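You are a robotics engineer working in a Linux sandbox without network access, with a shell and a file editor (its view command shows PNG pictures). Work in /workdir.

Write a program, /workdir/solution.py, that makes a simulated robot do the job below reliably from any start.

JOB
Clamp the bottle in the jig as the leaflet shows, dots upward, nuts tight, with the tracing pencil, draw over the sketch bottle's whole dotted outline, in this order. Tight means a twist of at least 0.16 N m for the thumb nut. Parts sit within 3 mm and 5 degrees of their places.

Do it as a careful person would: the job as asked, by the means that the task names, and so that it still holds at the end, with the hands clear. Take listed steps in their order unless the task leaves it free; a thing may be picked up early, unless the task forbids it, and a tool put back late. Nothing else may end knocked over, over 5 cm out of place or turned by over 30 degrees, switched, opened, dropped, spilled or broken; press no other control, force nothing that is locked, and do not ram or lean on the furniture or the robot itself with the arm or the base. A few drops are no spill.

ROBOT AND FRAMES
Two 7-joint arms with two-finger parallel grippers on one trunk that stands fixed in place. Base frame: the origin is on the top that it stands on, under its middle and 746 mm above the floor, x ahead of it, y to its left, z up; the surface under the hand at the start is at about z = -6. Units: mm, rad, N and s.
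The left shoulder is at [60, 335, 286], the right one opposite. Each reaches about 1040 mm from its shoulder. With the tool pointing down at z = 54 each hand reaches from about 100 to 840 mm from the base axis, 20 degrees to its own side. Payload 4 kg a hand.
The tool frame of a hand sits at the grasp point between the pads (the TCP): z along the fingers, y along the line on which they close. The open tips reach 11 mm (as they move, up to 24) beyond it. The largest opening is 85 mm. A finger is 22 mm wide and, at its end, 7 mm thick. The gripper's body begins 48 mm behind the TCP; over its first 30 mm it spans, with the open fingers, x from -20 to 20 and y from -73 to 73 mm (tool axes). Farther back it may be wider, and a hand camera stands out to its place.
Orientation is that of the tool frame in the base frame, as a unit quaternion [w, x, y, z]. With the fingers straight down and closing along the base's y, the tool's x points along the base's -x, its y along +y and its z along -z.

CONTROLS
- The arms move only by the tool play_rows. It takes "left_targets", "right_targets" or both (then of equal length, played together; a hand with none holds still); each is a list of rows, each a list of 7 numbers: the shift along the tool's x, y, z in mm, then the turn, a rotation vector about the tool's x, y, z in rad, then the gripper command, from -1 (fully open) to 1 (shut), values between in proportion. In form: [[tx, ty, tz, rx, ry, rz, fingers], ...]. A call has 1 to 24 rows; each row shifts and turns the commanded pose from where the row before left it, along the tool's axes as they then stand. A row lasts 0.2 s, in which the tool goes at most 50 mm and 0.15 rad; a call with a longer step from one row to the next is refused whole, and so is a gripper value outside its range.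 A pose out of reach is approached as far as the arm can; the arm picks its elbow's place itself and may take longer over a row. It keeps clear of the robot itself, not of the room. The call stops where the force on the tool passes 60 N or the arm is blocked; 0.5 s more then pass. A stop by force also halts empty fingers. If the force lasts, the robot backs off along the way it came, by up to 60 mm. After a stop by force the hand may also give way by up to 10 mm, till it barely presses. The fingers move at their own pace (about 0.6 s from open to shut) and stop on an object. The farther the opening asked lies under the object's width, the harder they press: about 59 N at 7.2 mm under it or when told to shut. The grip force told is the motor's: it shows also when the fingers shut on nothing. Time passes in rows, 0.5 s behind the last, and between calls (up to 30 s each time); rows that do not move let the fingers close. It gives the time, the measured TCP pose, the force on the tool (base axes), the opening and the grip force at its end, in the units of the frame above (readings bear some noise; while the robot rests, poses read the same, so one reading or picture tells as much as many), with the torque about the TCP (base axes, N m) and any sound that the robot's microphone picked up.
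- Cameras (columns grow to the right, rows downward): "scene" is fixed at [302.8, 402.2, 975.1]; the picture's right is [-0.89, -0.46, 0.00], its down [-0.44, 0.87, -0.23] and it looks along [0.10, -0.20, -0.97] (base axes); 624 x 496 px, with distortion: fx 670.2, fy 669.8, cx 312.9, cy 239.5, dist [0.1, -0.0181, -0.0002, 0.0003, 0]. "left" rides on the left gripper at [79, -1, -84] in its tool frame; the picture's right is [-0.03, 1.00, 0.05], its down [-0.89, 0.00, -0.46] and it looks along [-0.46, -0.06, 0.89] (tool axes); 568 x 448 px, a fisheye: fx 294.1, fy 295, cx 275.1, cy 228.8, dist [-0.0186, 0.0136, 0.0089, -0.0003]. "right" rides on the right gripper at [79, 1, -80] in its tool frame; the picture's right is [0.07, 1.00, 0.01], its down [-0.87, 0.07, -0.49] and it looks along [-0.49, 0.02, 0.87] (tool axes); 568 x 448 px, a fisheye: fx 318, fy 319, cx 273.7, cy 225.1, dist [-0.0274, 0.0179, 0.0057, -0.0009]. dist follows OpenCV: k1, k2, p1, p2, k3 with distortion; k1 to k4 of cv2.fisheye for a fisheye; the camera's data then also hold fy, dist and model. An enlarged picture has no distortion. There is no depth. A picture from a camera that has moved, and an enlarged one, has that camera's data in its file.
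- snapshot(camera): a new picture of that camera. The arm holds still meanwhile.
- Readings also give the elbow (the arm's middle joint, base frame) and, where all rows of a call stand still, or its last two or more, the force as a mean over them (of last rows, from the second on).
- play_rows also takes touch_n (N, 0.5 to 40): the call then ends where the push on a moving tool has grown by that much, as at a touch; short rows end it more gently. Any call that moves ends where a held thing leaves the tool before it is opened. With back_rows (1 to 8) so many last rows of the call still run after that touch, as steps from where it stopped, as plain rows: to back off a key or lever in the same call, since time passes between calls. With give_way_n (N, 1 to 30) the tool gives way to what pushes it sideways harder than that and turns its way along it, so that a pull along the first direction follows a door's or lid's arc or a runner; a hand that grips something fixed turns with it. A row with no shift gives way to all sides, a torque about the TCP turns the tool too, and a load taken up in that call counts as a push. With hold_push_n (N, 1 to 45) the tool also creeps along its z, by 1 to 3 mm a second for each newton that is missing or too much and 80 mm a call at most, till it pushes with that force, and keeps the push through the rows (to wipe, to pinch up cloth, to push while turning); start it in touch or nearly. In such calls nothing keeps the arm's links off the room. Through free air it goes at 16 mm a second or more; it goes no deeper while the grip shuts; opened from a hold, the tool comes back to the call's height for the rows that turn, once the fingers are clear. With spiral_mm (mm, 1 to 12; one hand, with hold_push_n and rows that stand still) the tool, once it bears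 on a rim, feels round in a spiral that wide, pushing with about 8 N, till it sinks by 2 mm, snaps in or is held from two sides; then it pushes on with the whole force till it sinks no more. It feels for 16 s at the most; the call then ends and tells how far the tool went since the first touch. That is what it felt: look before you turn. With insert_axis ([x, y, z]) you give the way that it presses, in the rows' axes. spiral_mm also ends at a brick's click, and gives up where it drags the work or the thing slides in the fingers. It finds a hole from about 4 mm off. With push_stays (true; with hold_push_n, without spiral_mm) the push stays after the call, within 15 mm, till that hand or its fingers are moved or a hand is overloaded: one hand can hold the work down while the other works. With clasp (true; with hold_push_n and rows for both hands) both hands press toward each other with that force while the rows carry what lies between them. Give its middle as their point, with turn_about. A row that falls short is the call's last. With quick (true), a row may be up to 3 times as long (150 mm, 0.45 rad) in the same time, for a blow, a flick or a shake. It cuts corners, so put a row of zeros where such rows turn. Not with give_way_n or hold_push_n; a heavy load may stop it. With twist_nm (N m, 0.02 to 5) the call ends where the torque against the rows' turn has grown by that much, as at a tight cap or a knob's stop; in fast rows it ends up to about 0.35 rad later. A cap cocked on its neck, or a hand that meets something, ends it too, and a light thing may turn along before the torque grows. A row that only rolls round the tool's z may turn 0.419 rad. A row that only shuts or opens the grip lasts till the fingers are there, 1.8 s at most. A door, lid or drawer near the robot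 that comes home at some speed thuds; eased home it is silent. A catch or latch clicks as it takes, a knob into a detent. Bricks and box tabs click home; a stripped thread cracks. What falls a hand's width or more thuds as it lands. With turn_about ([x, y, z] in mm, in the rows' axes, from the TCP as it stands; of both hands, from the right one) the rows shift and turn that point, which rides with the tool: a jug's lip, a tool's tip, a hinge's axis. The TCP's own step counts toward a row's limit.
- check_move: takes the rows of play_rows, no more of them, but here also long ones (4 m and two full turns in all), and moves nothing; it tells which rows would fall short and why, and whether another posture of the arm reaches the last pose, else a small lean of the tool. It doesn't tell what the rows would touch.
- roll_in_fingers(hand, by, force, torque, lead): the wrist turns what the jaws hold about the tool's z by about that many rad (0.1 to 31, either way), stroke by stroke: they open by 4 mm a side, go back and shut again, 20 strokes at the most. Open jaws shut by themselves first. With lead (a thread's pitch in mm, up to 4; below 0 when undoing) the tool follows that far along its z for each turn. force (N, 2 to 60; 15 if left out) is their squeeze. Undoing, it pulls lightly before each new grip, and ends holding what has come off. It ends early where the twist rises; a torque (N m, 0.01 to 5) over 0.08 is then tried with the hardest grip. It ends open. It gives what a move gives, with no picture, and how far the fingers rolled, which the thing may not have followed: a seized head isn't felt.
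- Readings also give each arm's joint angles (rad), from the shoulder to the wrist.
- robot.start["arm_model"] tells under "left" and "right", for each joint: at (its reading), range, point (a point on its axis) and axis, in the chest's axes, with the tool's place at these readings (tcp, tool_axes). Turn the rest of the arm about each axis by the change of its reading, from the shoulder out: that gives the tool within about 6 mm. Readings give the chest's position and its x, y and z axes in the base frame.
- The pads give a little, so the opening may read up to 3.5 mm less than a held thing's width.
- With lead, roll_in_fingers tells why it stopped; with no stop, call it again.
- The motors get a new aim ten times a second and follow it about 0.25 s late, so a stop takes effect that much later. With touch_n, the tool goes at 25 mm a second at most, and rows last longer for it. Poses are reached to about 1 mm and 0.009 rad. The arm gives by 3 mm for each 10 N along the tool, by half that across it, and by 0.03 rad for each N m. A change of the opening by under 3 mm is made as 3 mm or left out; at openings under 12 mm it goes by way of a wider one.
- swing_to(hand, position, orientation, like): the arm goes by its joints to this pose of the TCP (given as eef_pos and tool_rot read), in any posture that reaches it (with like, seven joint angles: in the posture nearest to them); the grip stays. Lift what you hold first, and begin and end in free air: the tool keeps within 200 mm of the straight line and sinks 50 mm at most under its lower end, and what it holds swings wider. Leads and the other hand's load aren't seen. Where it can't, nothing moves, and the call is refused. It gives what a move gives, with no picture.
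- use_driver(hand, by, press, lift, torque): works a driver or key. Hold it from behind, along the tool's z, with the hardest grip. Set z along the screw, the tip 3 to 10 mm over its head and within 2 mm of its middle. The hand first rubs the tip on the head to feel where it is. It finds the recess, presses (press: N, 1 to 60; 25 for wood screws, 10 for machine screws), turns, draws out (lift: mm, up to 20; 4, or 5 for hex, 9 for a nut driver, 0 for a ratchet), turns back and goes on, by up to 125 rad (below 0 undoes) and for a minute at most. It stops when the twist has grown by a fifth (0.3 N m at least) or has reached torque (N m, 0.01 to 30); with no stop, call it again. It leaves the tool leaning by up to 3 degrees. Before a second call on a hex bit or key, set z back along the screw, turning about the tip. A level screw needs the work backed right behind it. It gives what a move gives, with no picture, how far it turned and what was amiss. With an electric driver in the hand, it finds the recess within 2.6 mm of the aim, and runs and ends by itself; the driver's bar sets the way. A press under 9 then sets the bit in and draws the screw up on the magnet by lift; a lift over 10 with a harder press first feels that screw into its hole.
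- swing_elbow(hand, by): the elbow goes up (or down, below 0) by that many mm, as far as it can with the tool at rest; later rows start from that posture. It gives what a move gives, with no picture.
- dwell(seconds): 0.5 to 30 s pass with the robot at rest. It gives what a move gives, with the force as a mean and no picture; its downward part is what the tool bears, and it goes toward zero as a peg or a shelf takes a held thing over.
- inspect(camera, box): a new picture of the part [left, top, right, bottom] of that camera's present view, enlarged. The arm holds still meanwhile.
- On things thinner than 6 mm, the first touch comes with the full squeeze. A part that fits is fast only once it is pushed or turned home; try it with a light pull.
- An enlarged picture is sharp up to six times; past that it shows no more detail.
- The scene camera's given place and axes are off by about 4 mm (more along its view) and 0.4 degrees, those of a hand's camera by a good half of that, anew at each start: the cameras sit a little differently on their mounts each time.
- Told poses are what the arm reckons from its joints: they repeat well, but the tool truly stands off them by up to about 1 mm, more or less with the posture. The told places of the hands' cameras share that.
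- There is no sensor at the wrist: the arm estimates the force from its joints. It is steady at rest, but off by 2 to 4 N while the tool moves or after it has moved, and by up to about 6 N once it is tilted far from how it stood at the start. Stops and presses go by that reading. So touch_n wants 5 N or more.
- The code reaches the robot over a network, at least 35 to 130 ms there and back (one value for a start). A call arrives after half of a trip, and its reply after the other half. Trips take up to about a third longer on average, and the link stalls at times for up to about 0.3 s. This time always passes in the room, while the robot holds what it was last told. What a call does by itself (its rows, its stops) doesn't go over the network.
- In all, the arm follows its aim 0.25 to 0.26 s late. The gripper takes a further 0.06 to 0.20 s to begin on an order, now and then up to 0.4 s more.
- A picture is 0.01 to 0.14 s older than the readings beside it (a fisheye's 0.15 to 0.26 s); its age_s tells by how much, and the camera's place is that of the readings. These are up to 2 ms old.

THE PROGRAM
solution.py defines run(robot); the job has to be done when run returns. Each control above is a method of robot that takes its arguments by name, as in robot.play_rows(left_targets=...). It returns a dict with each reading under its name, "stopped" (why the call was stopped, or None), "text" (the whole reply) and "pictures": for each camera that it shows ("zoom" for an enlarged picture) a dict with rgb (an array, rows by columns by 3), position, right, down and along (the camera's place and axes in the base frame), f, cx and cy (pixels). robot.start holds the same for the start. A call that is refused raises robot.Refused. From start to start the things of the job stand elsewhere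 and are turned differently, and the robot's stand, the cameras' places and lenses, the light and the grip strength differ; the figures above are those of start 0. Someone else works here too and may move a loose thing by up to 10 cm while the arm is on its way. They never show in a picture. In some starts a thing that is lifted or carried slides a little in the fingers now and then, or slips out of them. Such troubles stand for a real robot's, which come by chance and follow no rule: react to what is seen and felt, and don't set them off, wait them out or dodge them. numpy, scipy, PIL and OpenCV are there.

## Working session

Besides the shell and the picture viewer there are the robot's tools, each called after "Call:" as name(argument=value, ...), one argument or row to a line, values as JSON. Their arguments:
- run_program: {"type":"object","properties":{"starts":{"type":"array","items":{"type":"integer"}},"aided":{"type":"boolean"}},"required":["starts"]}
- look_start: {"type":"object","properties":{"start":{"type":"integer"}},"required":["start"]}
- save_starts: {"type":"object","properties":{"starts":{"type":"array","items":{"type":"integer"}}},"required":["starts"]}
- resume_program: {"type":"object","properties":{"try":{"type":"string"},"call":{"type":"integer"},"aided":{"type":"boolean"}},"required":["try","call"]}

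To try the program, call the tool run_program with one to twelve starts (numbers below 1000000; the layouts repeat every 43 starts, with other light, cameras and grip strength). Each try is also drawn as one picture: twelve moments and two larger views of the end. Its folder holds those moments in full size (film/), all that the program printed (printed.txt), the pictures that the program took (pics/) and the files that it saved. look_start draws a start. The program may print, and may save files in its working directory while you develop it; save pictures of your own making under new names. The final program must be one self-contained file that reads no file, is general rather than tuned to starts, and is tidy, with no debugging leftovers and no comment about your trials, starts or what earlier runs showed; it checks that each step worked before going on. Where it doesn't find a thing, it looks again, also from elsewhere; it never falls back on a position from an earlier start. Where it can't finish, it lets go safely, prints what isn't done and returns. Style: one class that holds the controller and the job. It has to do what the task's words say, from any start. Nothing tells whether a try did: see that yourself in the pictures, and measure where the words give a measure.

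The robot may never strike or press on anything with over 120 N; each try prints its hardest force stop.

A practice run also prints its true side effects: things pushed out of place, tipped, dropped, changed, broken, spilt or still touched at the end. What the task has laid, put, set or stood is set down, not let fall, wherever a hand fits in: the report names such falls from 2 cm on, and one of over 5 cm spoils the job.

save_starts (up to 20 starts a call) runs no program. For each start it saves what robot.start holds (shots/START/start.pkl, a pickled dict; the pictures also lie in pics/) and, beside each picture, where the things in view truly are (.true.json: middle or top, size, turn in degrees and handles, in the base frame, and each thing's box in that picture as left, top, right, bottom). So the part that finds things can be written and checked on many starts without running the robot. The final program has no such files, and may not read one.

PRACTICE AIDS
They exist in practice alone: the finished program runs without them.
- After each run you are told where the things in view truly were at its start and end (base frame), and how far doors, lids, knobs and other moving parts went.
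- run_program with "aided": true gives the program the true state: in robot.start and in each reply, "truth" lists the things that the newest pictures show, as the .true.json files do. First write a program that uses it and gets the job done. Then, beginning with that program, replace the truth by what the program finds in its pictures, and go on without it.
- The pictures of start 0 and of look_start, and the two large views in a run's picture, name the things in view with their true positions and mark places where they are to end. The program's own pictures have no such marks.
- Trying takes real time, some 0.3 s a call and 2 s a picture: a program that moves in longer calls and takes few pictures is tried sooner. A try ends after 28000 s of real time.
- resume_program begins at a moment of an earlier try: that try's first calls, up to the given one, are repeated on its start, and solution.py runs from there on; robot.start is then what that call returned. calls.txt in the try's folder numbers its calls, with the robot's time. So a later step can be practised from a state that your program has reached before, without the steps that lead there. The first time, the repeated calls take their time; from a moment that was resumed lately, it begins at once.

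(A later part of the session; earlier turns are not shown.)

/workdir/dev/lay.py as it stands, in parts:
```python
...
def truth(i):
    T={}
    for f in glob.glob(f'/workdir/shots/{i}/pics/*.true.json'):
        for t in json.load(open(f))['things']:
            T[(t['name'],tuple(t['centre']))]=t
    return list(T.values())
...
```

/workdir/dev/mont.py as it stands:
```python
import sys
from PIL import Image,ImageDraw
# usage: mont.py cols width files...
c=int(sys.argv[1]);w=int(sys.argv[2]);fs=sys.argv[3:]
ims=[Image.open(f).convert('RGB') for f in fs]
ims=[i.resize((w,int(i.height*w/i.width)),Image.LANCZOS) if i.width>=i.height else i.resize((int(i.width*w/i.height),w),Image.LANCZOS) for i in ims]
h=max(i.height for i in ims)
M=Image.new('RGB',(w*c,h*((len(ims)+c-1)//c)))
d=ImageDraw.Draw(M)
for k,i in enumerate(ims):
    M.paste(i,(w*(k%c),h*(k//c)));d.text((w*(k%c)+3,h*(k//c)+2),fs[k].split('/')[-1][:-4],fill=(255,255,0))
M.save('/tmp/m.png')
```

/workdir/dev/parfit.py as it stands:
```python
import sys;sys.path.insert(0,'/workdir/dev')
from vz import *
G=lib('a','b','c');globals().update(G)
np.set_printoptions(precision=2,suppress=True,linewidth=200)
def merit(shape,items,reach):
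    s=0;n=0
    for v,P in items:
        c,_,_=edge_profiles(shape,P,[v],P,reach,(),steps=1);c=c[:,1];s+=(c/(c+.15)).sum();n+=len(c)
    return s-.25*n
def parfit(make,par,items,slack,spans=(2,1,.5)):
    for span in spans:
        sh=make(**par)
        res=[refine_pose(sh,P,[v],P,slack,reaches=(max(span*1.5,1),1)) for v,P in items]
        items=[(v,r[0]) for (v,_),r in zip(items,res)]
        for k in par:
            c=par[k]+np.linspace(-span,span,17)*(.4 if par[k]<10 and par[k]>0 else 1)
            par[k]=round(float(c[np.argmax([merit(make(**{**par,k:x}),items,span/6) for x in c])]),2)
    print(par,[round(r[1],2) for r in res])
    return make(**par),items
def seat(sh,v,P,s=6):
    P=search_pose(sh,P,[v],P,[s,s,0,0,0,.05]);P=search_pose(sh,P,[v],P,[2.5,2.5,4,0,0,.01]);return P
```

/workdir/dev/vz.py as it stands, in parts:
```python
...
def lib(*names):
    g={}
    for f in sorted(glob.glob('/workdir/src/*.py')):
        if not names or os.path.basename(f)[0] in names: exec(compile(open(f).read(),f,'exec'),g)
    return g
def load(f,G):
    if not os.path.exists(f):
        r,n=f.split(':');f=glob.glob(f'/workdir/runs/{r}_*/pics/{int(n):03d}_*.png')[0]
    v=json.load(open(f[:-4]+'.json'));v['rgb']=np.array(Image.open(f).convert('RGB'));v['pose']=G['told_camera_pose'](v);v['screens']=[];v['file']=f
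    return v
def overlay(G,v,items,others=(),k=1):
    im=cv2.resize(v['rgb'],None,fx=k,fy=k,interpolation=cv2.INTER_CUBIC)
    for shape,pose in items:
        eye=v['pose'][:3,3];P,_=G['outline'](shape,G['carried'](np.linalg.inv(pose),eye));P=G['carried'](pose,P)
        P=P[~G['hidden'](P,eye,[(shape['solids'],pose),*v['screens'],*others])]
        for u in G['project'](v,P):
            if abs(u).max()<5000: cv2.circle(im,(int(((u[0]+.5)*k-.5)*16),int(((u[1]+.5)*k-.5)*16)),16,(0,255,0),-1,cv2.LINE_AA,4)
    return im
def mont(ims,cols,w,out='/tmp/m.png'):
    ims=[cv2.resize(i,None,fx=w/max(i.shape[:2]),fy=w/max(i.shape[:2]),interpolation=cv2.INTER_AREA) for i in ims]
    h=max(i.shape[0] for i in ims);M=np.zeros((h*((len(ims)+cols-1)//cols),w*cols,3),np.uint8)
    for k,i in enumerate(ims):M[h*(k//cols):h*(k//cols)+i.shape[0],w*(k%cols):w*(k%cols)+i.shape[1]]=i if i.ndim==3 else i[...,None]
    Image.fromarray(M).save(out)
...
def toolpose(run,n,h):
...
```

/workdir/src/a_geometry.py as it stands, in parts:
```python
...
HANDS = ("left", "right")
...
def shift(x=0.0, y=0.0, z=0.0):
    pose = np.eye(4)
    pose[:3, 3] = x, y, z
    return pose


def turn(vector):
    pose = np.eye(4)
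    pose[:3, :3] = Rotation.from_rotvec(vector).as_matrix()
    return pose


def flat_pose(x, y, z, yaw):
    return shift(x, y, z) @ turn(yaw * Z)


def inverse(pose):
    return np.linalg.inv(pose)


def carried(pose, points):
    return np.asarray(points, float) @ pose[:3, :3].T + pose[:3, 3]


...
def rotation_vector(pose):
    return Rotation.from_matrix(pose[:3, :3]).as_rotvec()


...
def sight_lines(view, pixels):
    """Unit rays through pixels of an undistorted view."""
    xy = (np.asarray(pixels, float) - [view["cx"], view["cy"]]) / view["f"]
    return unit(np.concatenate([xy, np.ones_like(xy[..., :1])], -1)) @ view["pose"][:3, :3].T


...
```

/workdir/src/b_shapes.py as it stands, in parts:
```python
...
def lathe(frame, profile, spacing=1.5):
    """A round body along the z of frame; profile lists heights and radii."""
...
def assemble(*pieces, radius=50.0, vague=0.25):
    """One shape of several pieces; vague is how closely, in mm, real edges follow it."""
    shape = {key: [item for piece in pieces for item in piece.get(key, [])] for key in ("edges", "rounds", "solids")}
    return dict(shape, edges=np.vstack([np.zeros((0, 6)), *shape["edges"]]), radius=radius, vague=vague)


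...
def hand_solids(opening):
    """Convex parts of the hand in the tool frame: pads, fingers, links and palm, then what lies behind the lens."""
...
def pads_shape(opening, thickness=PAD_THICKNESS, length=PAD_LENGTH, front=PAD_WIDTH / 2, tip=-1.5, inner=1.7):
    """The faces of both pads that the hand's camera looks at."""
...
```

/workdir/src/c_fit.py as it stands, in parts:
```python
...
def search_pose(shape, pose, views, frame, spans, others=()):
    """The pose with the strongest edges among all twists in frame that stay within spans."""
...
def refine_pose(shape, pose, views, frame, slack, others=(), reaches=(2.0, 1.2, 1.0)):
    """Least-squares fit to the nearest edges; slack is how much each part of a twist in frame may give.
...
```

Call:
run_program(
  starts=[22],
  aided=true,
)

```text
start 22: the program ran to its end; ended at 12 s after 12 calls; force stops 0; side effects: none; picture: runs/014_start22/film.png
truly, at the start (base frame, mm): jig base middle [316.0, -346.0, 44.0], turned 82.0 degrees; belly chock middle [368.0, -116.0, 9.0], turned 99.0 degrees; neck chock middle [363.0, -508.0, 14.0], turned 132.0 degrees; sketch bottle middle [555.0, -528.0, 33.0], turned -55.0 degrees; clamp bar middle [301.0, -58.0, 6.0], turned 166.0 degrees; thumb nut middle [147.0, -176.0, 1.0], turned 4.0 degrees; thumb nut middle [216.0, -142.0, 1.0], turned 131.0 degrees; tracing pencil middle [510.0, -404.0, 62.0], turned 93.0 degrees; sketching leaflet middle [534.0, -38.0, 134.0], turned -45.0 degrees; pencil block middle [510.0, -404.0, 17.0], turned -50.0 degrees; bottle rest middle [563.0, -523.0, 11.0], turned -145.0 degrees
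truly, at the end (base frame, mm): jig base middle [316.0, -346.0, 44.0], turned 82.0 degrees; belly chock middle [368.0, -116.0, 9.0], turned 99.0 degrees; neck chock middle [363.0, -508.0, 14.0], turned 132.0 degrees; sketch bottle middle [555.0, -528.0, 33.0], turned -55.0 degrees; clamp bar middle [301.0, -58.0, 6.0], turned 166.0 degrees; thumb nut middle [147.0, -176.0, 1.0], turned 4.0 degrees; thumb nut middle [216.0, -142.0, 1.0], turned 131.0 degrees; tracing pencil middle [510.0, -404.0, 62.0], turned 93.0 degrees; sketching leaflet middle [534.0, -38.0, 134.0], turned -45.0 degrees
```

```bash
cd /workdir; ls runs/014_start22/pics; python3 dev/mont.py 3 568 runs/014_start22/pics/00[1-9]*_right.png
```

```text
000_left.json
000_left.png
000_right.json
000_right.png
000_scene.json
000_scene.png
004_right.json
004_right.png
009_right.json
009_right.png
014_right.json
014_right.png
```

View /tmp/m.png

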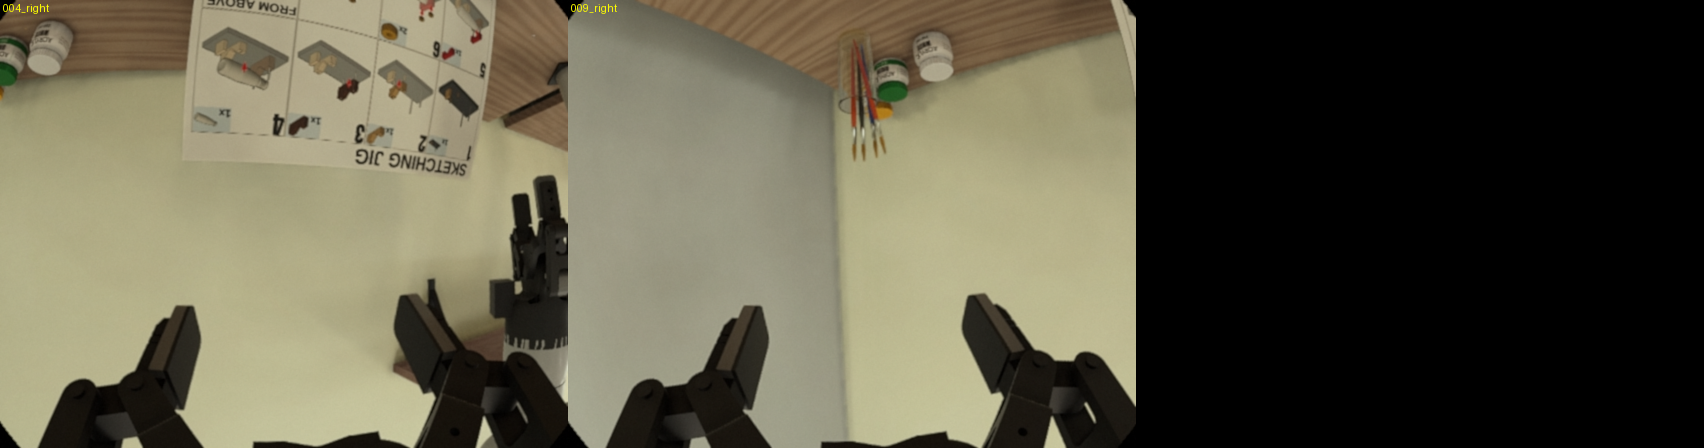

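```bash
cd /workdir; python3 dev/mont.py 2 800 runs/014_start22/pics/004_right.png runs/014_start22/pics/014_right.png
```

```text
(no output)
```

View /tmp/m.png

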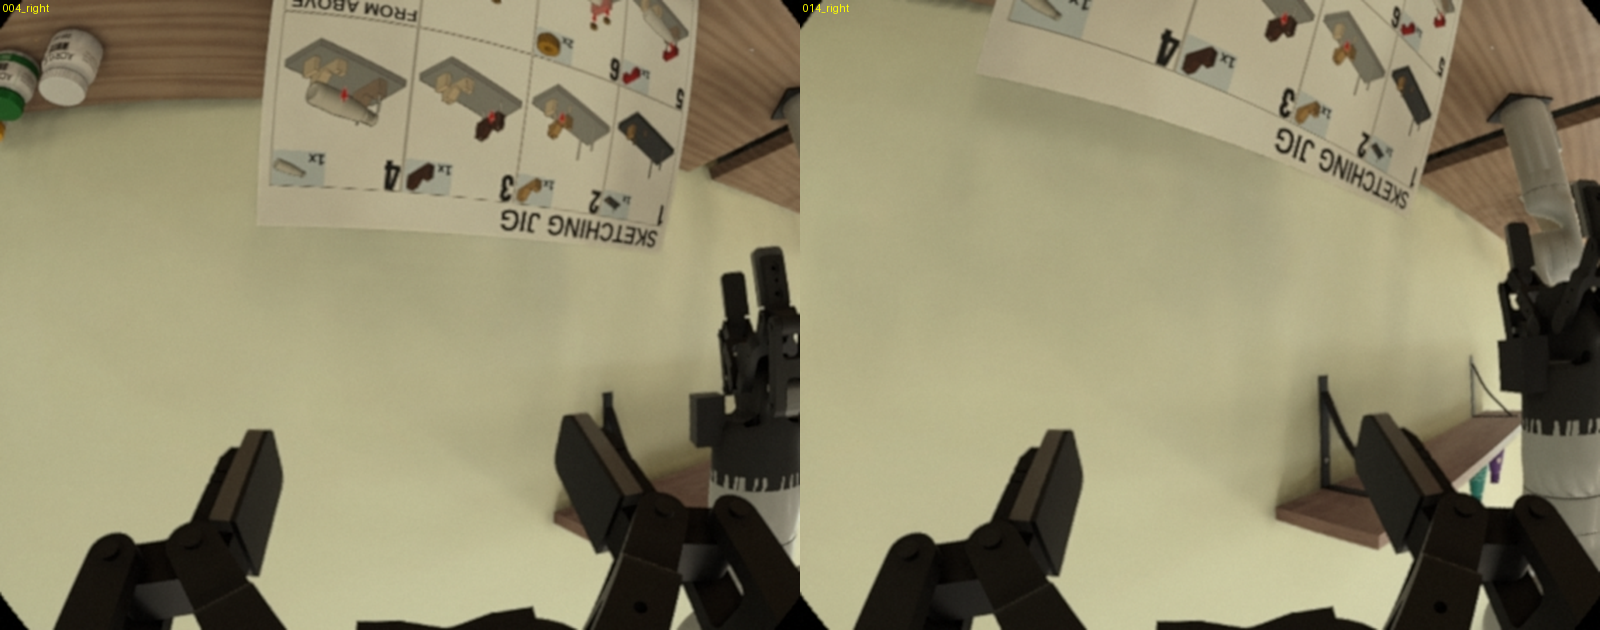

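```bash
cd /workdir; cat > /tmp/s.py <<'E'
import sys;sys.path.insert(0,'dev')
from vz import *
from lay import truth
G=lib('a');np.set_printoptions(precision=0,suppress=True,linewidth=200)
def ray(v,p):
    K=np.array([[v['f'],0,v['cx']],[0,v['fy'],v['cy']],[0,0,1]])
    u=cv2.fisheye.undistortPoints(np.array([[p]],float)/1.408,K,np.array(v['dist']))[0,0]
    return v['pose'][:3,3],G['unit'](v['pose'][:3,:3]@[*u,1])
def tri(*rs):
    A=sum(np.eye(3)-np.outer(d,d) for o,d in rs);b=sum((np.eye(3)-np.outer(d,d))@o for o,d in rs);return np.linalg.solve(A,b)
a,b=load('014:4',G),load('014:14',G)
def fr(i):
    L=[t for t in truth(i) if 'leaflet' in t['name']][0]
    return np.linalg.inv(G['flat_pose'](*L['centre'][:2],0,np.radians(L['yaw']))),L
F,_=fr(22);c=lambda p:G['carried'](F,p)
s=tri(ray(a,(555,518)),ray(b,(476,513)));print('shelf wall corner',c(s))
print('bracket foot',c(tri(ray(a,(607,392)),ray(b,(523,376)))))
for p in[(578,543),(720,420)]:
    o,d=ray(b,p);print('front',c(o+d*(s[2]-o[2])/d[2]))
for p in[(20,120),(250,98),(690,168)]:
    o,d=ray(a,p);print('wall foot',c(o+d*(-6-o[2])/d[2]))
for i in range(43):
    try:F,L=fr(i)
    except IndexError:print(i,'no leaflet');continue
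    T=truth(i);kit=[t for t in T if t['name'] in('jig base','belly chock','neck chock','clamp bar','thumb nut','sketch bottle','pencil block')]
    P=np.array([c(t['centre']) for t in kit]);k=P[:,1].argmax()
    o={t['name']:c(t['centre'])[:2] for t in T if 'holder' in t['name'] or 'white' in t['name']}
    print(i,int(L['yaw']),'deepest',kit[k]['name'][:6],P[k,:2],'x',P[:,0].min().round(),P[:,0].max().round(),'ymin',P[:,1].min().round(),'L',c((60,330,0))[:2],'R',c((60,-330,0))[:2],*o.values())
E
python3 /tmp/s.py
```

```text
shelf wall corner [-219.  291.  658.]
bracket foot [-328.  281.  455.]
front [-213.  111.  658.]
front [-1109.   121.   658.]
wall foot [667. 298.  -6.]
wall foot [260. 272.  -6.]
wall foot [-649.  241.   -6.]
0 -146 deepest pencil [ 277. -172.] x -211.0 300.0 ymin -483.0 L [ 228. -558.] R [597. -11.]
1 -93 deepest neck c [ 284. -125.] x -77.0 457.0 ymin -505.0 L [-194. -505.] R [ 465. -470.]
2 -101 deepest thumb  [-217. -136.] x -217.0 402.0 ymin -499.0 L [-255. -558.] R [ 393. -432.] [571. 218.]
3 -77 deepest thumb  [ -88. -174.] x -325.0 283.0 ymin -490.0 L [-607. -392.] R [  36. -540.]
4 -56 deepest clamp  [  21. -211.] x -186.0 382.0 ymin -503.0 L [-548. -218.] R [  -0. -587.]
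5 -98 deepest sketch [ 416. -146.] x -138.0 416.0 ymin -366.0 L [-305. -580.] R [ 348. -488.] [720. 118.]
6 -112 deepest belly  [-393. -190.] x -393.0 181.0 ymin -472.0 L [-348. -543.] R [ 264. -296.]
7 -83 deepest belly  [ 335. -101.] x -151.0 439.0 ymin -462.0 L [-496. -437.] R [ 159. -517.]
8 -43 deepest thumb  [-299.  -83.] x -299.0 312.0 ymin -470.0 L [-605. -106.] R [-155. -589.]
9 -86 deepest clamp  [  56. -143.] x -154.0 453.0 ymin -444.0 L [-233. -480.] R [ 425. -526.] [770.  72.]
10 -41 deepest belly  [-254. -123.] x -357.0 286.0 ymin -474.0 L [-616.  -72.] R [-183. -570.]
11 -42 deepest belly  [-106. -152.] x -295.0 384.0 ymin -367.0 L [-619.  -40.] R [-177. -531.]
12 -131 deepest clamp  [-344. -148.] x -344.0 294.0 ymin -420.0 L [ 130. -634.] R [ 628. -201.]
13 -120 deepest neck c [-184. -161.] x -317.0 247.0 ymin -485.0 L [ -89. -584.] R [ 483. -254.]
14 177 deepest thumb  [  85. -147.] x -92.0 423.0 ymin -443.0 L [ 504. -516.] R [469. 143.]
15 -91 deepest thumb  [ -32. -184.] x -245.0 291.0 ymin -512.0 L [ -92. -475.] R [ 568. -463.]
16 172 deepest pencil [ 345. -173.] x -171.0 428.0 ymin -423.0 L [ 486. -516.] R [394. 137.]
17 no leaflet
18 -128 deepest thumb  [-330.  -86.] x -383.0 268.0 ymin -396.0 L [  66. -532.] R [ 586. -126.]
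19 -35 deepest belly  [ 176. -202.] x -396.0 266.0 ymin -485.0 L [-635.  -38.] R [-256. -579.]
20 -80 deepest thumb  [-129. -172.] x -238.0 279.0 ymin -373.0 L [-435. -390.] R [ 215. -505.]
21 -84 deepest thumb  [ -93. -162.] x -326.0 330.0 ymin -373.0 L [-342. -470.] R [ 314. -539.]
22 -45 deepest belly  [ -62. -173.] x -176.0 361.0 ymin -453.0 L [-595.  -75.] R [-129. -542.]
23 -93 deepest sketch [ 348. -164.] x -278.0 348.0 ymin -460.0 L [-291. -487.] R [ 368. -452.]
24 -49 deepest thumb  [-284. -138.] x -291.0 254.0 ymin -491.0 L [-633. -147.] R [-135. -580.]
25 -43 deepest neck c [-127. -158.] x -274.0 294.0 ymin -377.0 L [-568.  -83.] R [-118. -565.]
26 -85 deepest neck c [ 107. -174.] x -313.0 242.0 ymin -393.0 L [-492. -485.] R [ 165. -542.] [552.  -4.]
27 -40 deepest neck c [  -6. -177.] x -373.0 289.0 ymin -376.0 L [-589.  -50.] R [-164. -556.]
28 -137 deepest thumb  [-267. -156.] x -300.0 247.0 ymin -541.0 L [ 126. -616.] R [ 576. -133.]
29 7 deepest thumb  [ -17. -210.] x -432.0 255.0 ymin -513.0 L [-403.   97.] R [-484. -558.]
30 -45 deepest thumb  [-264. -192.] x -264.0 338.0 ymin -434.0 L [-603. -114.] R [-136. -581.]
31 -91 deepest neck c [  98. -164.] x -247.0 327.0 ymin -450.0 L [-189. -445.] R [ 471. -434.]
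32 no leaflet
33 -41 deepest thumb  [ -22. -186.] x -261.0 298.0 ymin -528.0 L [-592.  -99.] R [-159. -597.]
34 -91 deepest thumb  [  22. -197.] x -198.0 342.0 ymin -467.0 L [-427. -524.] R [ 233. -512.] [699.  21.]
35 -37 deepest thumb  [-217. -239.] x -345.0 292.0 ymin -473.0 L [-610.  -38.] R [-213. -565.]
36 -78 deepest belly  [-302. -230.] x -302.0 240.0 ymin -500.0 L [-163. -504.] R [ 482. -641.]
37 -130 deepest clamp  [ -65. -195.] x -175.0 460.0 ymin -460.0 L [ 145. -568.] R [ 650. -143.]
38 -37 deepest jig ba [  23. -250.] x -304.0 254.0 ymin -456.0 L [-626.  -26.] R [-229. -553.]
39 -56 deepest pencil [ 200. -189.] x -228.0 379.0 ymin -399.0 L [-536. -227.] R [  11. -596.]
40 -47 deepest thumb  [ -16. -182.] x -228.0 319.0 ymin -398.0 L [-605. -137.] R [-122. -587.]
41 -95 deepest thumb  [-318. -148.] x -318.0 271.0 ymin -374.0 L [-328. -470.] R [ 329. -413.]
42 -78 deepest thumb  [-244. -137.] x -362.0 206.0 ymin -521.0 L [-574. -390.] R [  72. -527.]
```

```bash
cd /workdir
cat >> dev/vz.py <<'E'
def survey(d,G,tags=None):
    import pickle
    out=[]
    for tag,v in pickle.load(open(d+'/views.pkl','rb')):
        if tags and tag not in tags:continue
        v['rgb']=np.array(Image.open(d+'/'+v['file']).convert('RGB'));v['tag']=tag
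        v['screens']=[(G['hand_solids'](85)[:7],v['tool'])] if 'tool' in v else []
        out.append(v)
    return out
E
cat > /tmp/s.py <<'E'
import sys;sys.path.insert(0,'dev')
from vz import *
G=lib('a','b','c');globals().update(G)
ims=[]
for d in sorted(glob.glob('runs/012_*'))[:6]:
    for v in survey(d,G,['pads'])[1:3]:
        v['screens']=[];v['rgb']=(255*(v['rgb']/255.)**.6).astype(np.uint8)
        ims.append(overlay(G,v,[(pads_shape(85.),v['tool'])]))
mont(ims,4,450)
E
python3 /tmp/s.py
```

```text
(no output)
```

View /tmp/m.png

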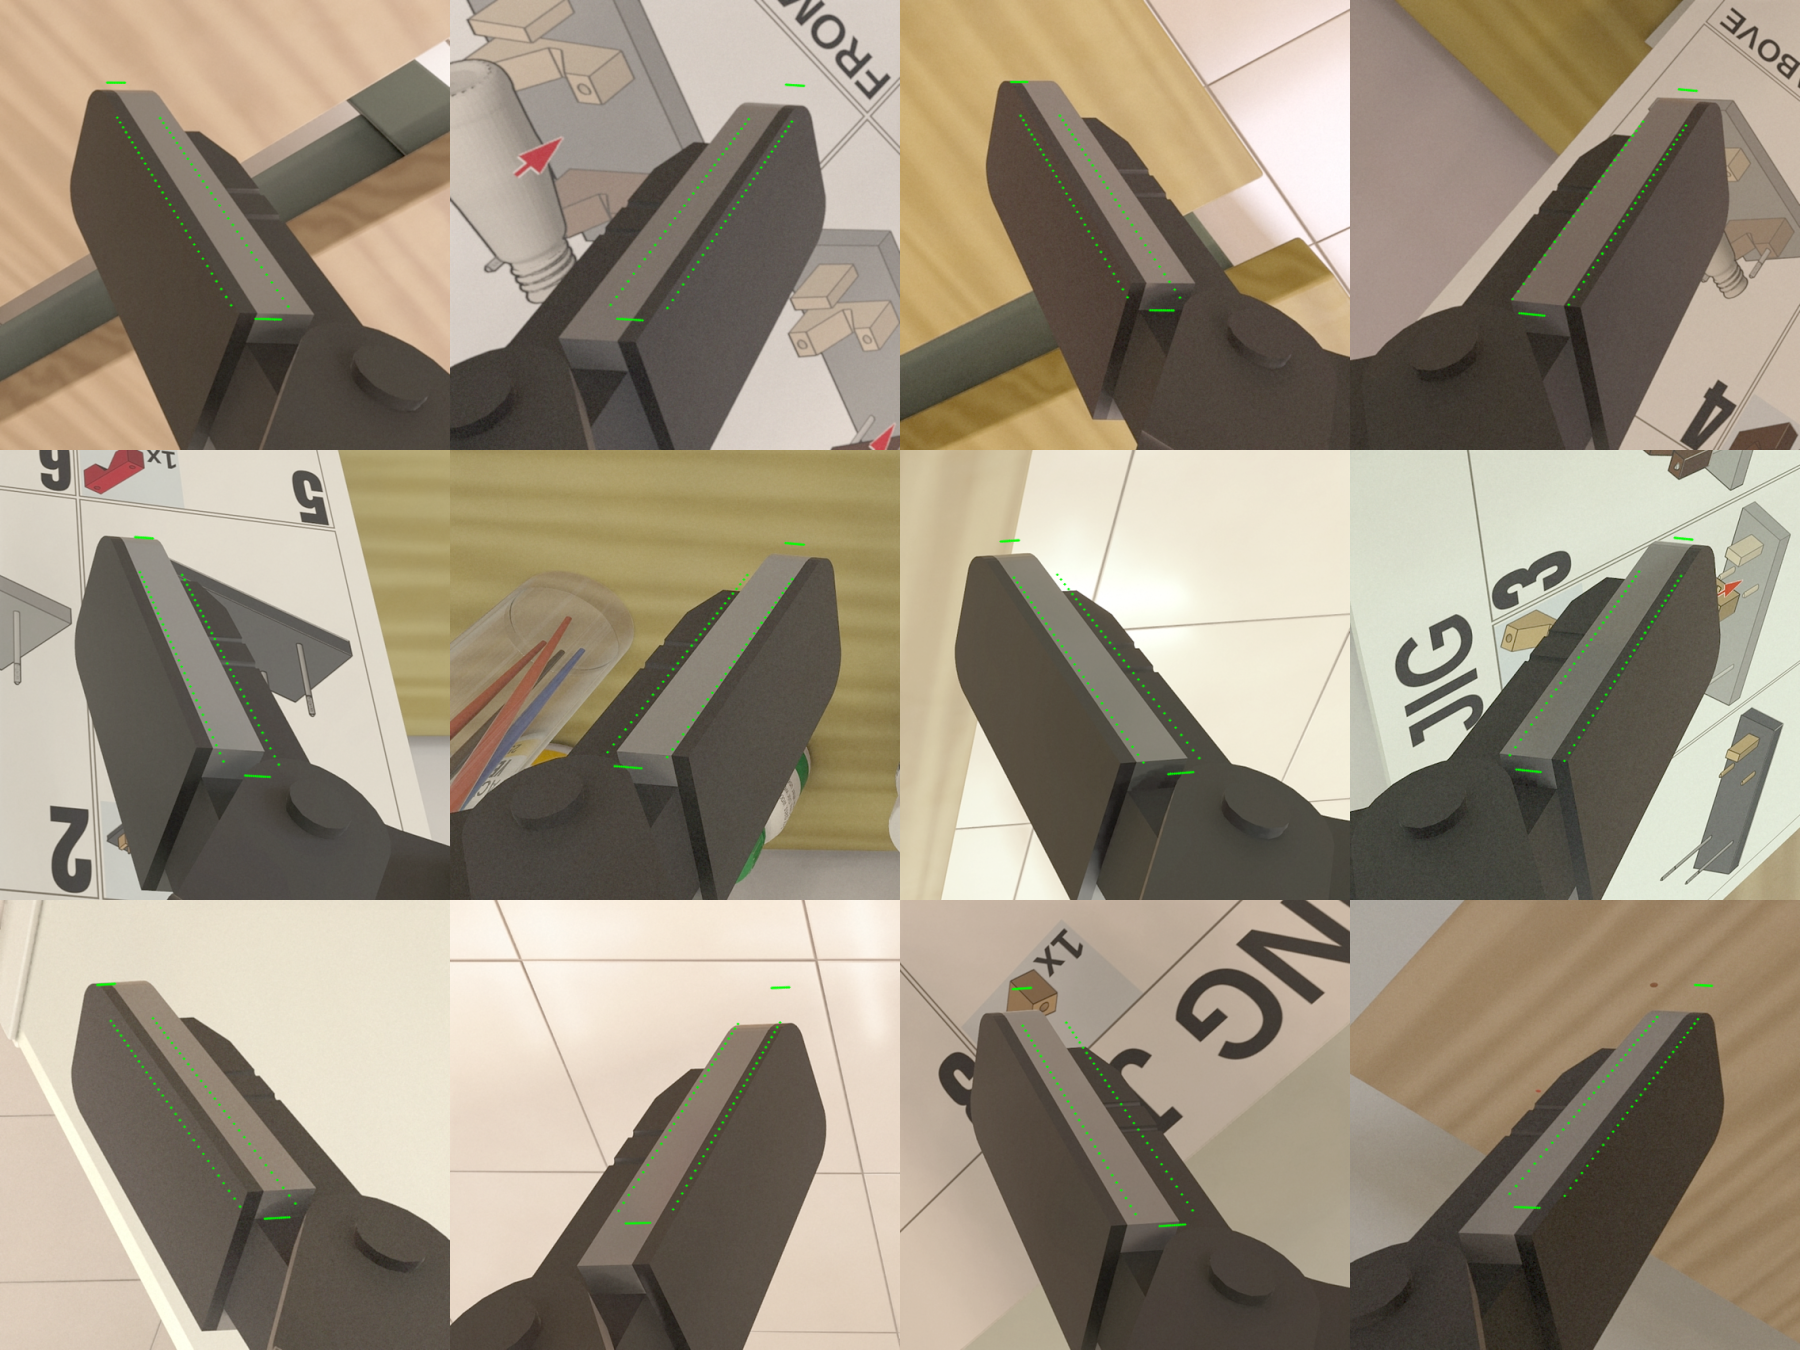

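```bash
cd /workdir; cat > /tmp/s.py <<'E'
import sys;sys.path.insert(0,'dev')
from parfit import *
import time
sets=[]
for d in sorted(glob.glob('runs/01[123]_*')):
    vs=survey(d,G,['pads'])
    for v in vs:v['screens']=[]
    if len(vs)==4:sets+=[(d,vs[:2]),(d,vs[2:])]
par=dict(thickness=7.5,length=35.,inner=1.5,tip=-2.5)
def fit(sh,vs):
    T=vs[0]['tool'];F=T@shift(11,0,-8)
    P=search_pose(sh,T,vs,F,[7,7,7,0,0,0]);P=search_pose(sh,P,vs,F,[2,2,2,0,0,0])
    return refine_pose(sh,P,vs,F,[5,5,5,.005,.005,.005],reaches=(1.2,.8,.6))
for it,span in enumerate((1.5,.6,.3)):
    sh=pads_shape(85.,**par);t=time.time()
    R=[fit(sh,vs) for d,vs in sets]
    E=np.array([np.r_[(inverse(vs[0]['tool'])@P)[:3,3],np.degrees(rotation_vector(inverse(vs[0]['tool'])@P)),s] for (d,vs),(P,s) in zip(sets,R)])
    print(par,'mean',E.mean(0),'sd',E.std(0),'t',(time.time()-t)/len(sets))
    items=[(v,P) for (d,vs),(P,s) in list(zip(sets,R))[::2] for v in vs]
    for k in('thickness','inner','length'):
        c=par[k]+np.linspace(-span,span,13)*(1 if k=='length' else .5)
        par[k]=round(float(c[np.argmax([merit(pads_shape(85.,**{**par,k:x}),items,.1)/len(pads_shape(85.,**{**par,k:x})['edges']) for x in c])]),2)
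    for d,vs in sets:
        for v in vs:v.pop('tones',0)
print(par);print(np.sort(E[:,6]))
o=np.argsort(E[:,6]);ims=[overlay(G,v,[(sh,R[k][0])]) for k in(o[0],o[1],o[2],o[20]) for v in sets[k][1]]
mont([(255*(i/255.)**.6).astype(np.uint8) for i in ims],4,450)
E
python3 /tmp/s.py
```

```text
{'thickness': 7.5, 'length': 35.0, 'inner': 1.5, 'tip': -2.5} mean [-1.42  0.2   0.4  -0.   -0.25  0.01  0.67] sd [1.74 1.55 3.3  0.09 0.13 0.11 0.04] t 0.06355568537345299
{'thickness': 7.5, 'length': 35.0, 'inner': 2.25, 'tip': -2.5} mean [-1.28  0.23  0.28 -0.   -0.25  0.01  0.99] sd [1.74 1.4  3.36 0.09 0.09 0.11 0.01] t 0.041734085633204535
{'thickness': 7.45, 'length': 35.0, 'inner': 2.3, 'tip': -2.5} mean [-1.27  0.23  0.28 -0.   -0.22  0.01  0.99] sd [1.74 1.4  3.36 0.09 0.09 0.1  0.02] t 0.04659828772911659
{'thickness': 7.45, 'length': 34.95, 'inner': 2.3, 'tip': -2.5}
[0.93 0.94 0.95 0.96 0.98 0.98 0.98 0.99 0.99 0.99 0.99 0.99 0.99 0.99 0.99 0.99 0.99 0.99 0.99 0.99 0.99 0.99 0.99 0.99 0.99 0.99 0.99 1.   1.   1.   1.   1.   1.   1.   1.   1.   1.   1.   1.
 1.   1.   1.   1.   1.   1.   1.   1.   1.   1.   1.   1.   1.  ]
```

View /tmp/m.png

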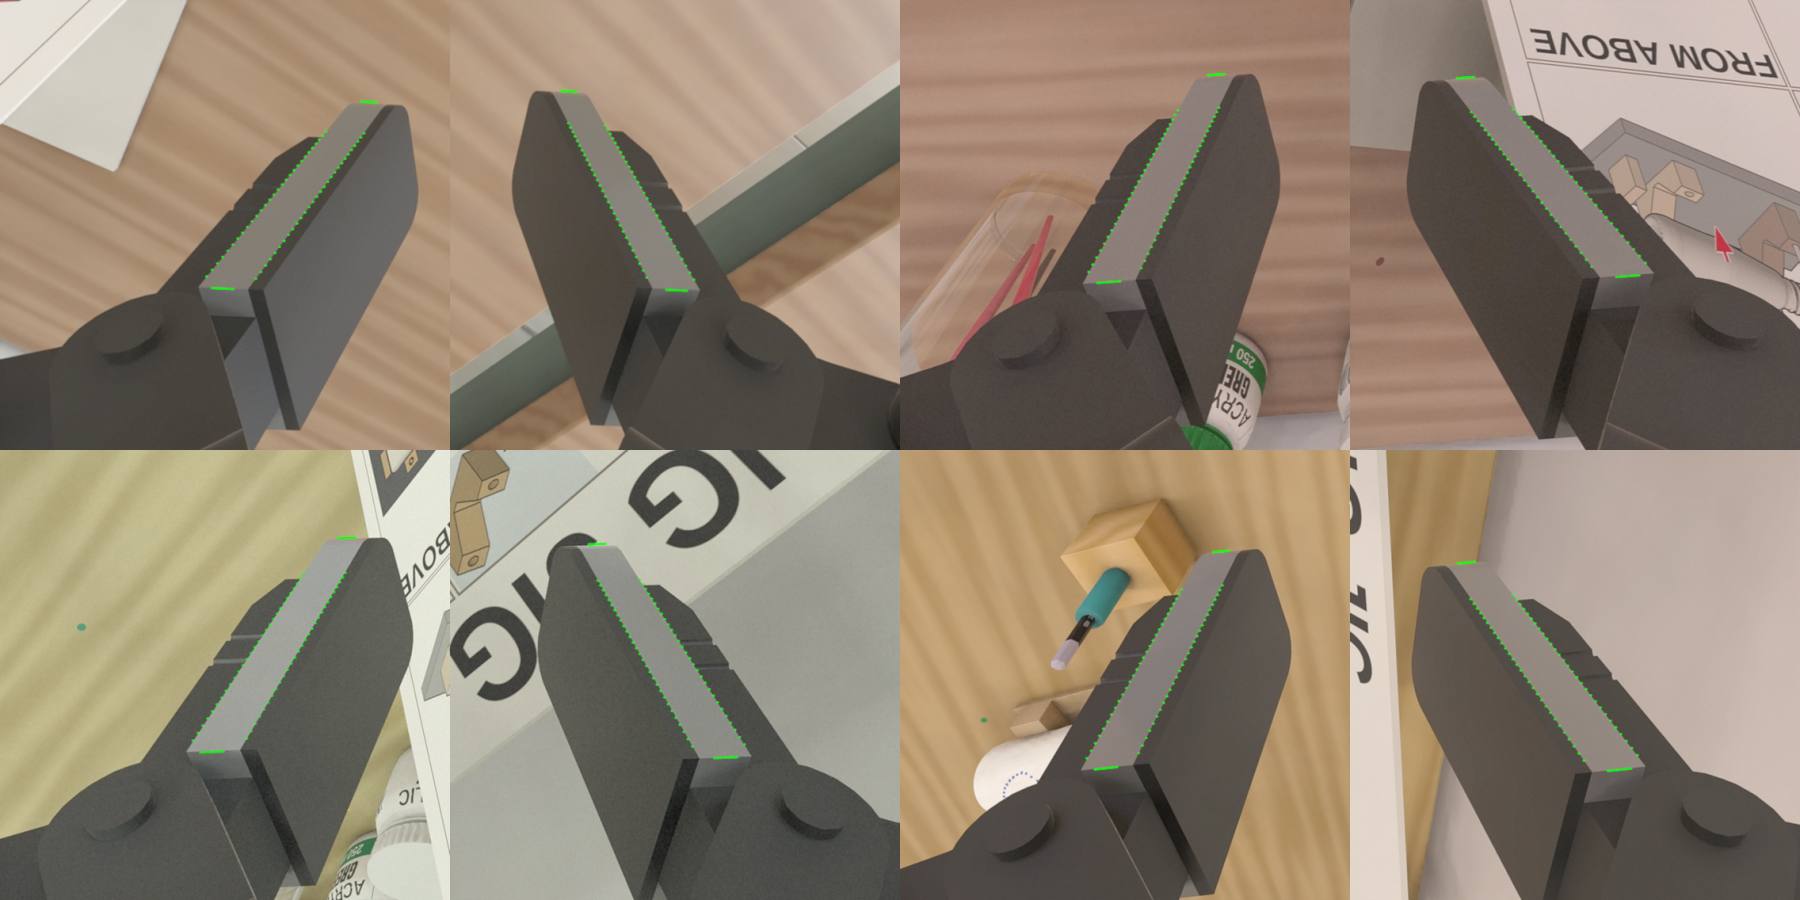

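```bash
cd /workdir; python3 dev/mont.py 4 480 runs/009_start0/pics/088_*.png runs/009_start0/pics/094_*.png runs/009_start0/pics/099_*.png runs/004_start1/pics/016_*.png; python3 - <<'E'
import sys;sys.path.insert(0,'dev')
from lay import truth
for t in truth(0):
    if 'bottle' in t['name'] or 'pencil' in t['name']:print(t)
E
```

```text
{'name': 'sketch bottle', 'centre': [118.0, 115.0, 33.0], 'size': [53.0, 53.0, 165.0], 'yaw': -134.0, 'tilt': 90, 'foot_top_z': [0.0, 66.0], 'box': [-5, -54, 82, 71]}
{'name': 'tracing pencil', 'centre': [235.0, -17.0, 62.0], 'size': [113.0, 17.0, 17.0], 'yaw': -27.0, 'tilt': 90, 'foot_top_z': [6.0, 119.0], 'box': [-49, 87, -4, 121]}
{'name': 'pencil block', 'centre': [235.0, -17.0, 17.0], 'size': [50.0, 50.0, 46.0], 'yaw': -134.0, 'tilt': 0, 'foot_top_z': [-6.0, 40.0], 'box': [-23, 67, 25, 126]}
{'name': 'bottle rest', 'centre': [124.0, 108.0, 11.0], 'size': [150.0, 72.0, 34.0], 'yaw': 136.0, 'tilt': 0, 'foot_top_z': [-6.0, 28.0], 'box': [-6, -24, 84, 84]}
```

View /tmp/m.png

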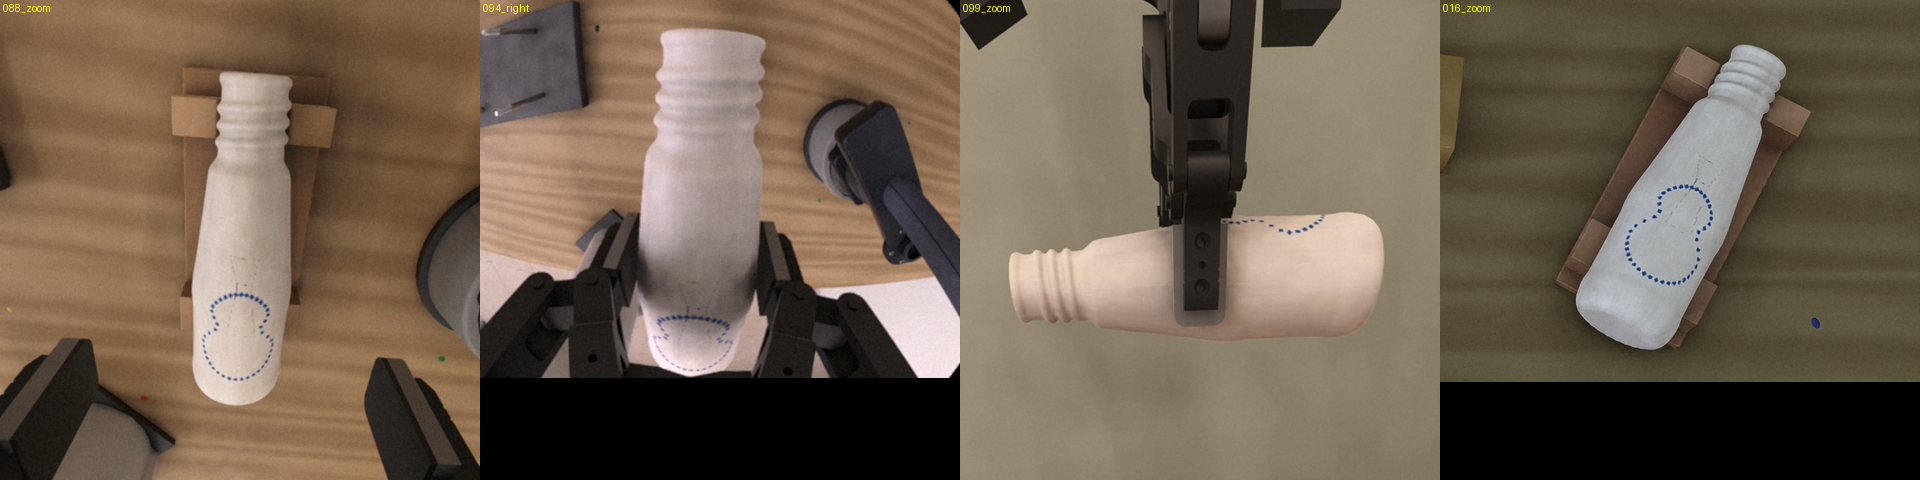

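```bash
cd /workdir; cat > /tmp/s.py <<'E'
import sys;sys.path.insert(0,'dev')
from parfit import *
v=load('009:99',G)
for h in HANDS:
    T,o=toolpose('009',99,h)
    if 45<o<60:break
print(h,T[:3,3],v['pose'][:3,3])
lab=cv2.cvtColor(cv2.GaussianBlur(v['rgb'],(0,0),1),cv2.COLOR_RGB2LAB).astype(float)
m=(lab[...,1]>133)&(lab[...,0]>100);l,n=ndimage.label(ndimage.binary_opening(m,iterations=2));sz=np.bincount(l.ravel());m=(sz[l]>3000)&(l>0)
eye=v['pose'][:3,3]
def rays(px):return sight_lines(v,px)
xs=np.where(m.any(0))[0];top=np.array([(x,np.where(m[:,x])[0][0]-.5) for x in xs]);bot=np.array([(x,np.where(m[:,x])[0][-1]+.5) for x in xs])
B=inverse(T);e=carried(B,eye)
def onplane(px):
    d=rays(px)@B[:3,:3].T;return e+d*(-e[1]/d[:,1:2])
a,b=onplane(top),onplane(bot);print(e,a[:,0].min(),a[:,0].max())
o=np.argsort(a[:,0]);o2=np.argsort(b[:,0])
for x in np.arange(np.ceil(a[:,0].min()),a[:,0].max(),2.5):
    t,u=np.interp(x,a[o,0],a[o,2]),np.interp(x,b[o2,0],b[o2,2]);print('%.1f:%.1f/%.1f'%(x,(u-t)/2,(u+t)/2),end='  ')
E
python3 /tmp/s.py
```

```text
left [ 352.6 -131.2  301.1] [331.2 -50.  380.2]
[ 78.95  -1.28 -84.1 ] -56.1316309731032 217.42236050566285
-56.0:-134.3/1332.0  -53.5:-131.8/1305.7  -51.0:-129.3/1279.5  -48.5:-126.8/1253.2  -46.0:-124.3/1227.0  -43.5:-121.9/1200.8  -41.0:-119.4/1174.5  -38.5:-116.9/1148.3  -36.0:-114.4/1122.0  -33.5:-111.9/1095.8  -31.0:-109.4/1069.6  -28.5:-106.9/1043.3  -26.0:-104.4/1017.1  -23.5:-101.9/990.9  -21.0:-99.5/964.6  -18.5:-97.0/938.4  -16.0:-94.5/912.1  -13.5:-92.0/885.9  -11.0:-89.5/859.7  -8.5:-87.0/833.4  -6.0:-84.5/807.2  -3.5:-82.0/780.9  -1.0:-79.6/754.7  1.5:-77.1/728.5  4.0:-74.6/702.2  6.5:-72.1/676.0  9.0:-69.6/649.7  11.5:-67.1/623.5  14.0:-64.6/597.3  16.5:-62.1/571.0  19.0:-59.6/544.8  21.5:-57.2/518.6  24.0:-54.7/492.3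  26.5:-52.2/466.1  29.0:-49.7/439.8  31.5:-47.2/413.6  34.0:-44.7/387.4  36.5:-42.2/361.1  39.0:-39.7/334.9  41.5:-37.2/308.6  44.0:-34.8/282.4  46.5:-32.4/256.0  49.0:-30.4/229.3  51.5:-28.4/202.6  54.0:-26.3/175.9  56.5:-23.8/149.7  59.0:-21.2/123.6  61.5:-18.5/97.5  64.0:-15.9/71.5  66.5:-13.4/45.2  69.0:-10.1/18.8  71.5:-8.4/-7.2  74.0:-6.4/-33.0  76.5:-3.3/-59.1  79.0:1.3/-84.6  81.5:6.4/-116.1  84.0:5.9/-139.2  86.5:7.0/-164.2  89.0:9.3/-190.6  91.5:11.6/-217.0  94.0:14.0/-243.4  96.5:16.3/-269.9  99.0:19.4/-295.8  101.5:23.4/-322.3  104.0:27.0/-349.3  106.5:30.1/-376.3  109.0:32.3/-402.1  111.5:34.4/-428.0  114.0:36.5/-453.9  116.5:38.6/-479.8  119.0:40.8/-505.6  121.5:42.9/-531.5  124.0:45.0/-557.4  126.5:47.6/-583.7  129.0:50.5/-610.3  131.5:53.3/-637.0  134.0:56.2/-663.6  136.5:59.1/-690.2  139.0:61.9/-716.8  141.5:64.8/-743.4  144.0:67.7/-770.0  146.5:70.5/-796.7  149.0:73.4/-823.3  151.5:76.3/-849.9  154.0:79.1/-876.5  156.5:82.0/-903.1  159.0:84.9/-929.7  161.5:87.7/-956.4  164.0:90.6/-983.0  166.5:93.5/-1009.6  169.0:96.4/-1036.2  171.5:99.2/-1062.8  174.0:102.1/-1089.5  176.5:105.0/-1116.1  179.0:107.8/-1142.7  181.5:110.7/-1169.3  184.0:113.6/-1195.9  186.5:116.4/-1222.5  189.0:119.3/-1249.2  191.5:122.2/-1275.8  194.0:125.0/-1302.4  196.5:127.9/-1329.0  199.0:130.8/-1355.6  201.5:133.6/-1382.3  204.0:136.5/-1408.9  206.5:139.4/-1435.5  209.0:142.2/-1462.1  211.5:145.1/-1488.7  214.0:148.0/-1515.3  216.5:150.8/-1542.0  
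```

```bash
cd /workdir; sed -i "s/for h in HANDS:/for h in ['right']:/" /tmp/s.py; python3 /tmp/s.py
```

```text
right [ 400.  -300.3  379.6] [331.2 -50.  380.2]
[  25.88 -258.29    0.43] -90.07055177515372 85.46425371095486
-90.0:13.6/3.3  -87.5:19.0/3.7  -85.0:20.4/4.9  -82.5:22.3/5.1  -80.0:20.7/7.9  -77.5:15.5/13.4  -75.0:14.0/15.2  -72.5:15.9/13.6  -70.0:15.4/14.5  -67.5:14.9/14.5  -65.0:15.8/13.5  -62.5:17.6/11.5  -60.0:17.8/11.3  -57.5:18.1/10.9  -55.0:25.6/3.3  -52.5:25.6/3.4  -50.0:25.3/3.3  -47.5:25.4/3.2  -45.0:25.7/3.2  -42.5:25.6/3.2  -40.0:25.5/3.4  -37.5:25.7/3.3  -35.0:25.9/3.0  -32.5:24.8/4.4  -30.0:25.4/3.7  -27.5:25.1/3.9  -25.0:25.1/4.2  -22.5:24.7/4.6  -20.0:24.3/5.3  -17.5:19.9/9.6  -15.0:4.6/24.7  -12.5:3.5/25.7  -10.0:3.2/25.7  -7.5:3.2/25.5  -5.0:3.0/25.2  -2.5:2.6/25.5  0.0:2.4/24.8  2.5:2.2/24.6  5.0:2.3/24.3  7.5:3.0/23.3  10.0:5.6/20.4  12.5:6.7/18.8  15.0:19.8/5.2  17.5:20.2/4.7  20.0:21.5/3.3  22.5:20.4/4.0  25.0:20.2/3.7  27.5:20.1/3.6  30.0:20.4/2.9  32.5:19.9/2.9  35.0:19.7/3.0  37.5:19.4/2.8  40.0:16.8/5.4  42.5:16.2/5.1  45.0:15.0/5.8  47.5:11.6/7.7  50.0:9.0/8.9  52.5:7.3/9.8  55.0:11.1/6.2  57.5:14.1/2.4  60.0:10.0/7.2  62.5:14.5/3.6  65.0:13.9/2.4  67.5:9.3/8.5  70.0:14.2/3.2  72.5:12.5/3.5  75.0:7.1/9.1  77.5:7.4/8.8  80.0:9.7/7.1  82.5:13.4/3.3  85.0:5.4/6.4  
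```

```bash
cd /workdir; cat > /tmp/s.py <<'E'
import sys;sys.path.insert(0,'dev')
from parfit import *
from lay import truth
H=[-82.5,-80,-74,-50,-47,-42.5,-25,-5,10,20,32,45,58,68,74,79,82.5]
r=[13.5,15,14.3,14.6,15.5,19,21,23.5,25.5,26.2,25.8,25.6,26,26,24.5,21.5,15]
def make(**p):
    return assemble(lathe(turn(np.pi/2*Y),list(zip(H,p.values()))),radius=85.,vague=.4)
par={f'r{i}':x for i,x in enumerate(r)};sh=make(**par)
v=load('009:99',G);T,o=toolpose('009',99,'right');v['screens']=[(hand_solids(52),T)]
P=T@shift(-2,0,3)@turn(np.pi*Y);P=search_pose(sh,P,[v],P,[6,0,5,0,.05,0]);items=[(v,P)]
for f,i in(('009:88',0),('004:16',1)):
    t=[t for t in truth(i) if t['name']=='sketch bottle'][0];P=flat_pose(*t['centre'],np.radians(t['yaw']-90));v=load(f,G)
    items.append((v,seat(sh,v,P,8)))
items=[(v,refine_pose(sh,P,[v],P,[4,4,4,0,.03,.03],reaches=(3,2,2,1.5))[0]) for v,P in items]
sh,items=parfit(make,par,items,[1,1,1,0,.02,.02],spans=(1,.6,.3))
for v,P in items:print(P[:3,3],P[:3,0])
mont([overlay(G,v,[(sh,P)],k=2) for v,P in items],3,640)
E
python3 /tmp/s.py
```

```text
{'r0': 12.87, 'r1': 13.99, 'r2': 14.73, 'r3': 15.78, 'r4': 17.4, 'r5': 18.88, 'r6': 21.12, 'r7': 23.74, 'r8': 25.77, 'r9': 26.01, 'r10': 25.82, 'r11': 25.85, 'r12': 25.88, 'r13': 26.12, 'r14': 26.02, 'r15': 23.4, 'r16': 15.52} [0.91, 0.97, 1.0]
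[ 400.04 -298.03  376.88] [-0.94 -0.35 -0.01]
[121.48 112.81  40.79] [-0.72  0.7   0.01]
[ 286.23 -333.94   39.96] [-0.9   0.44 -0.05]
```

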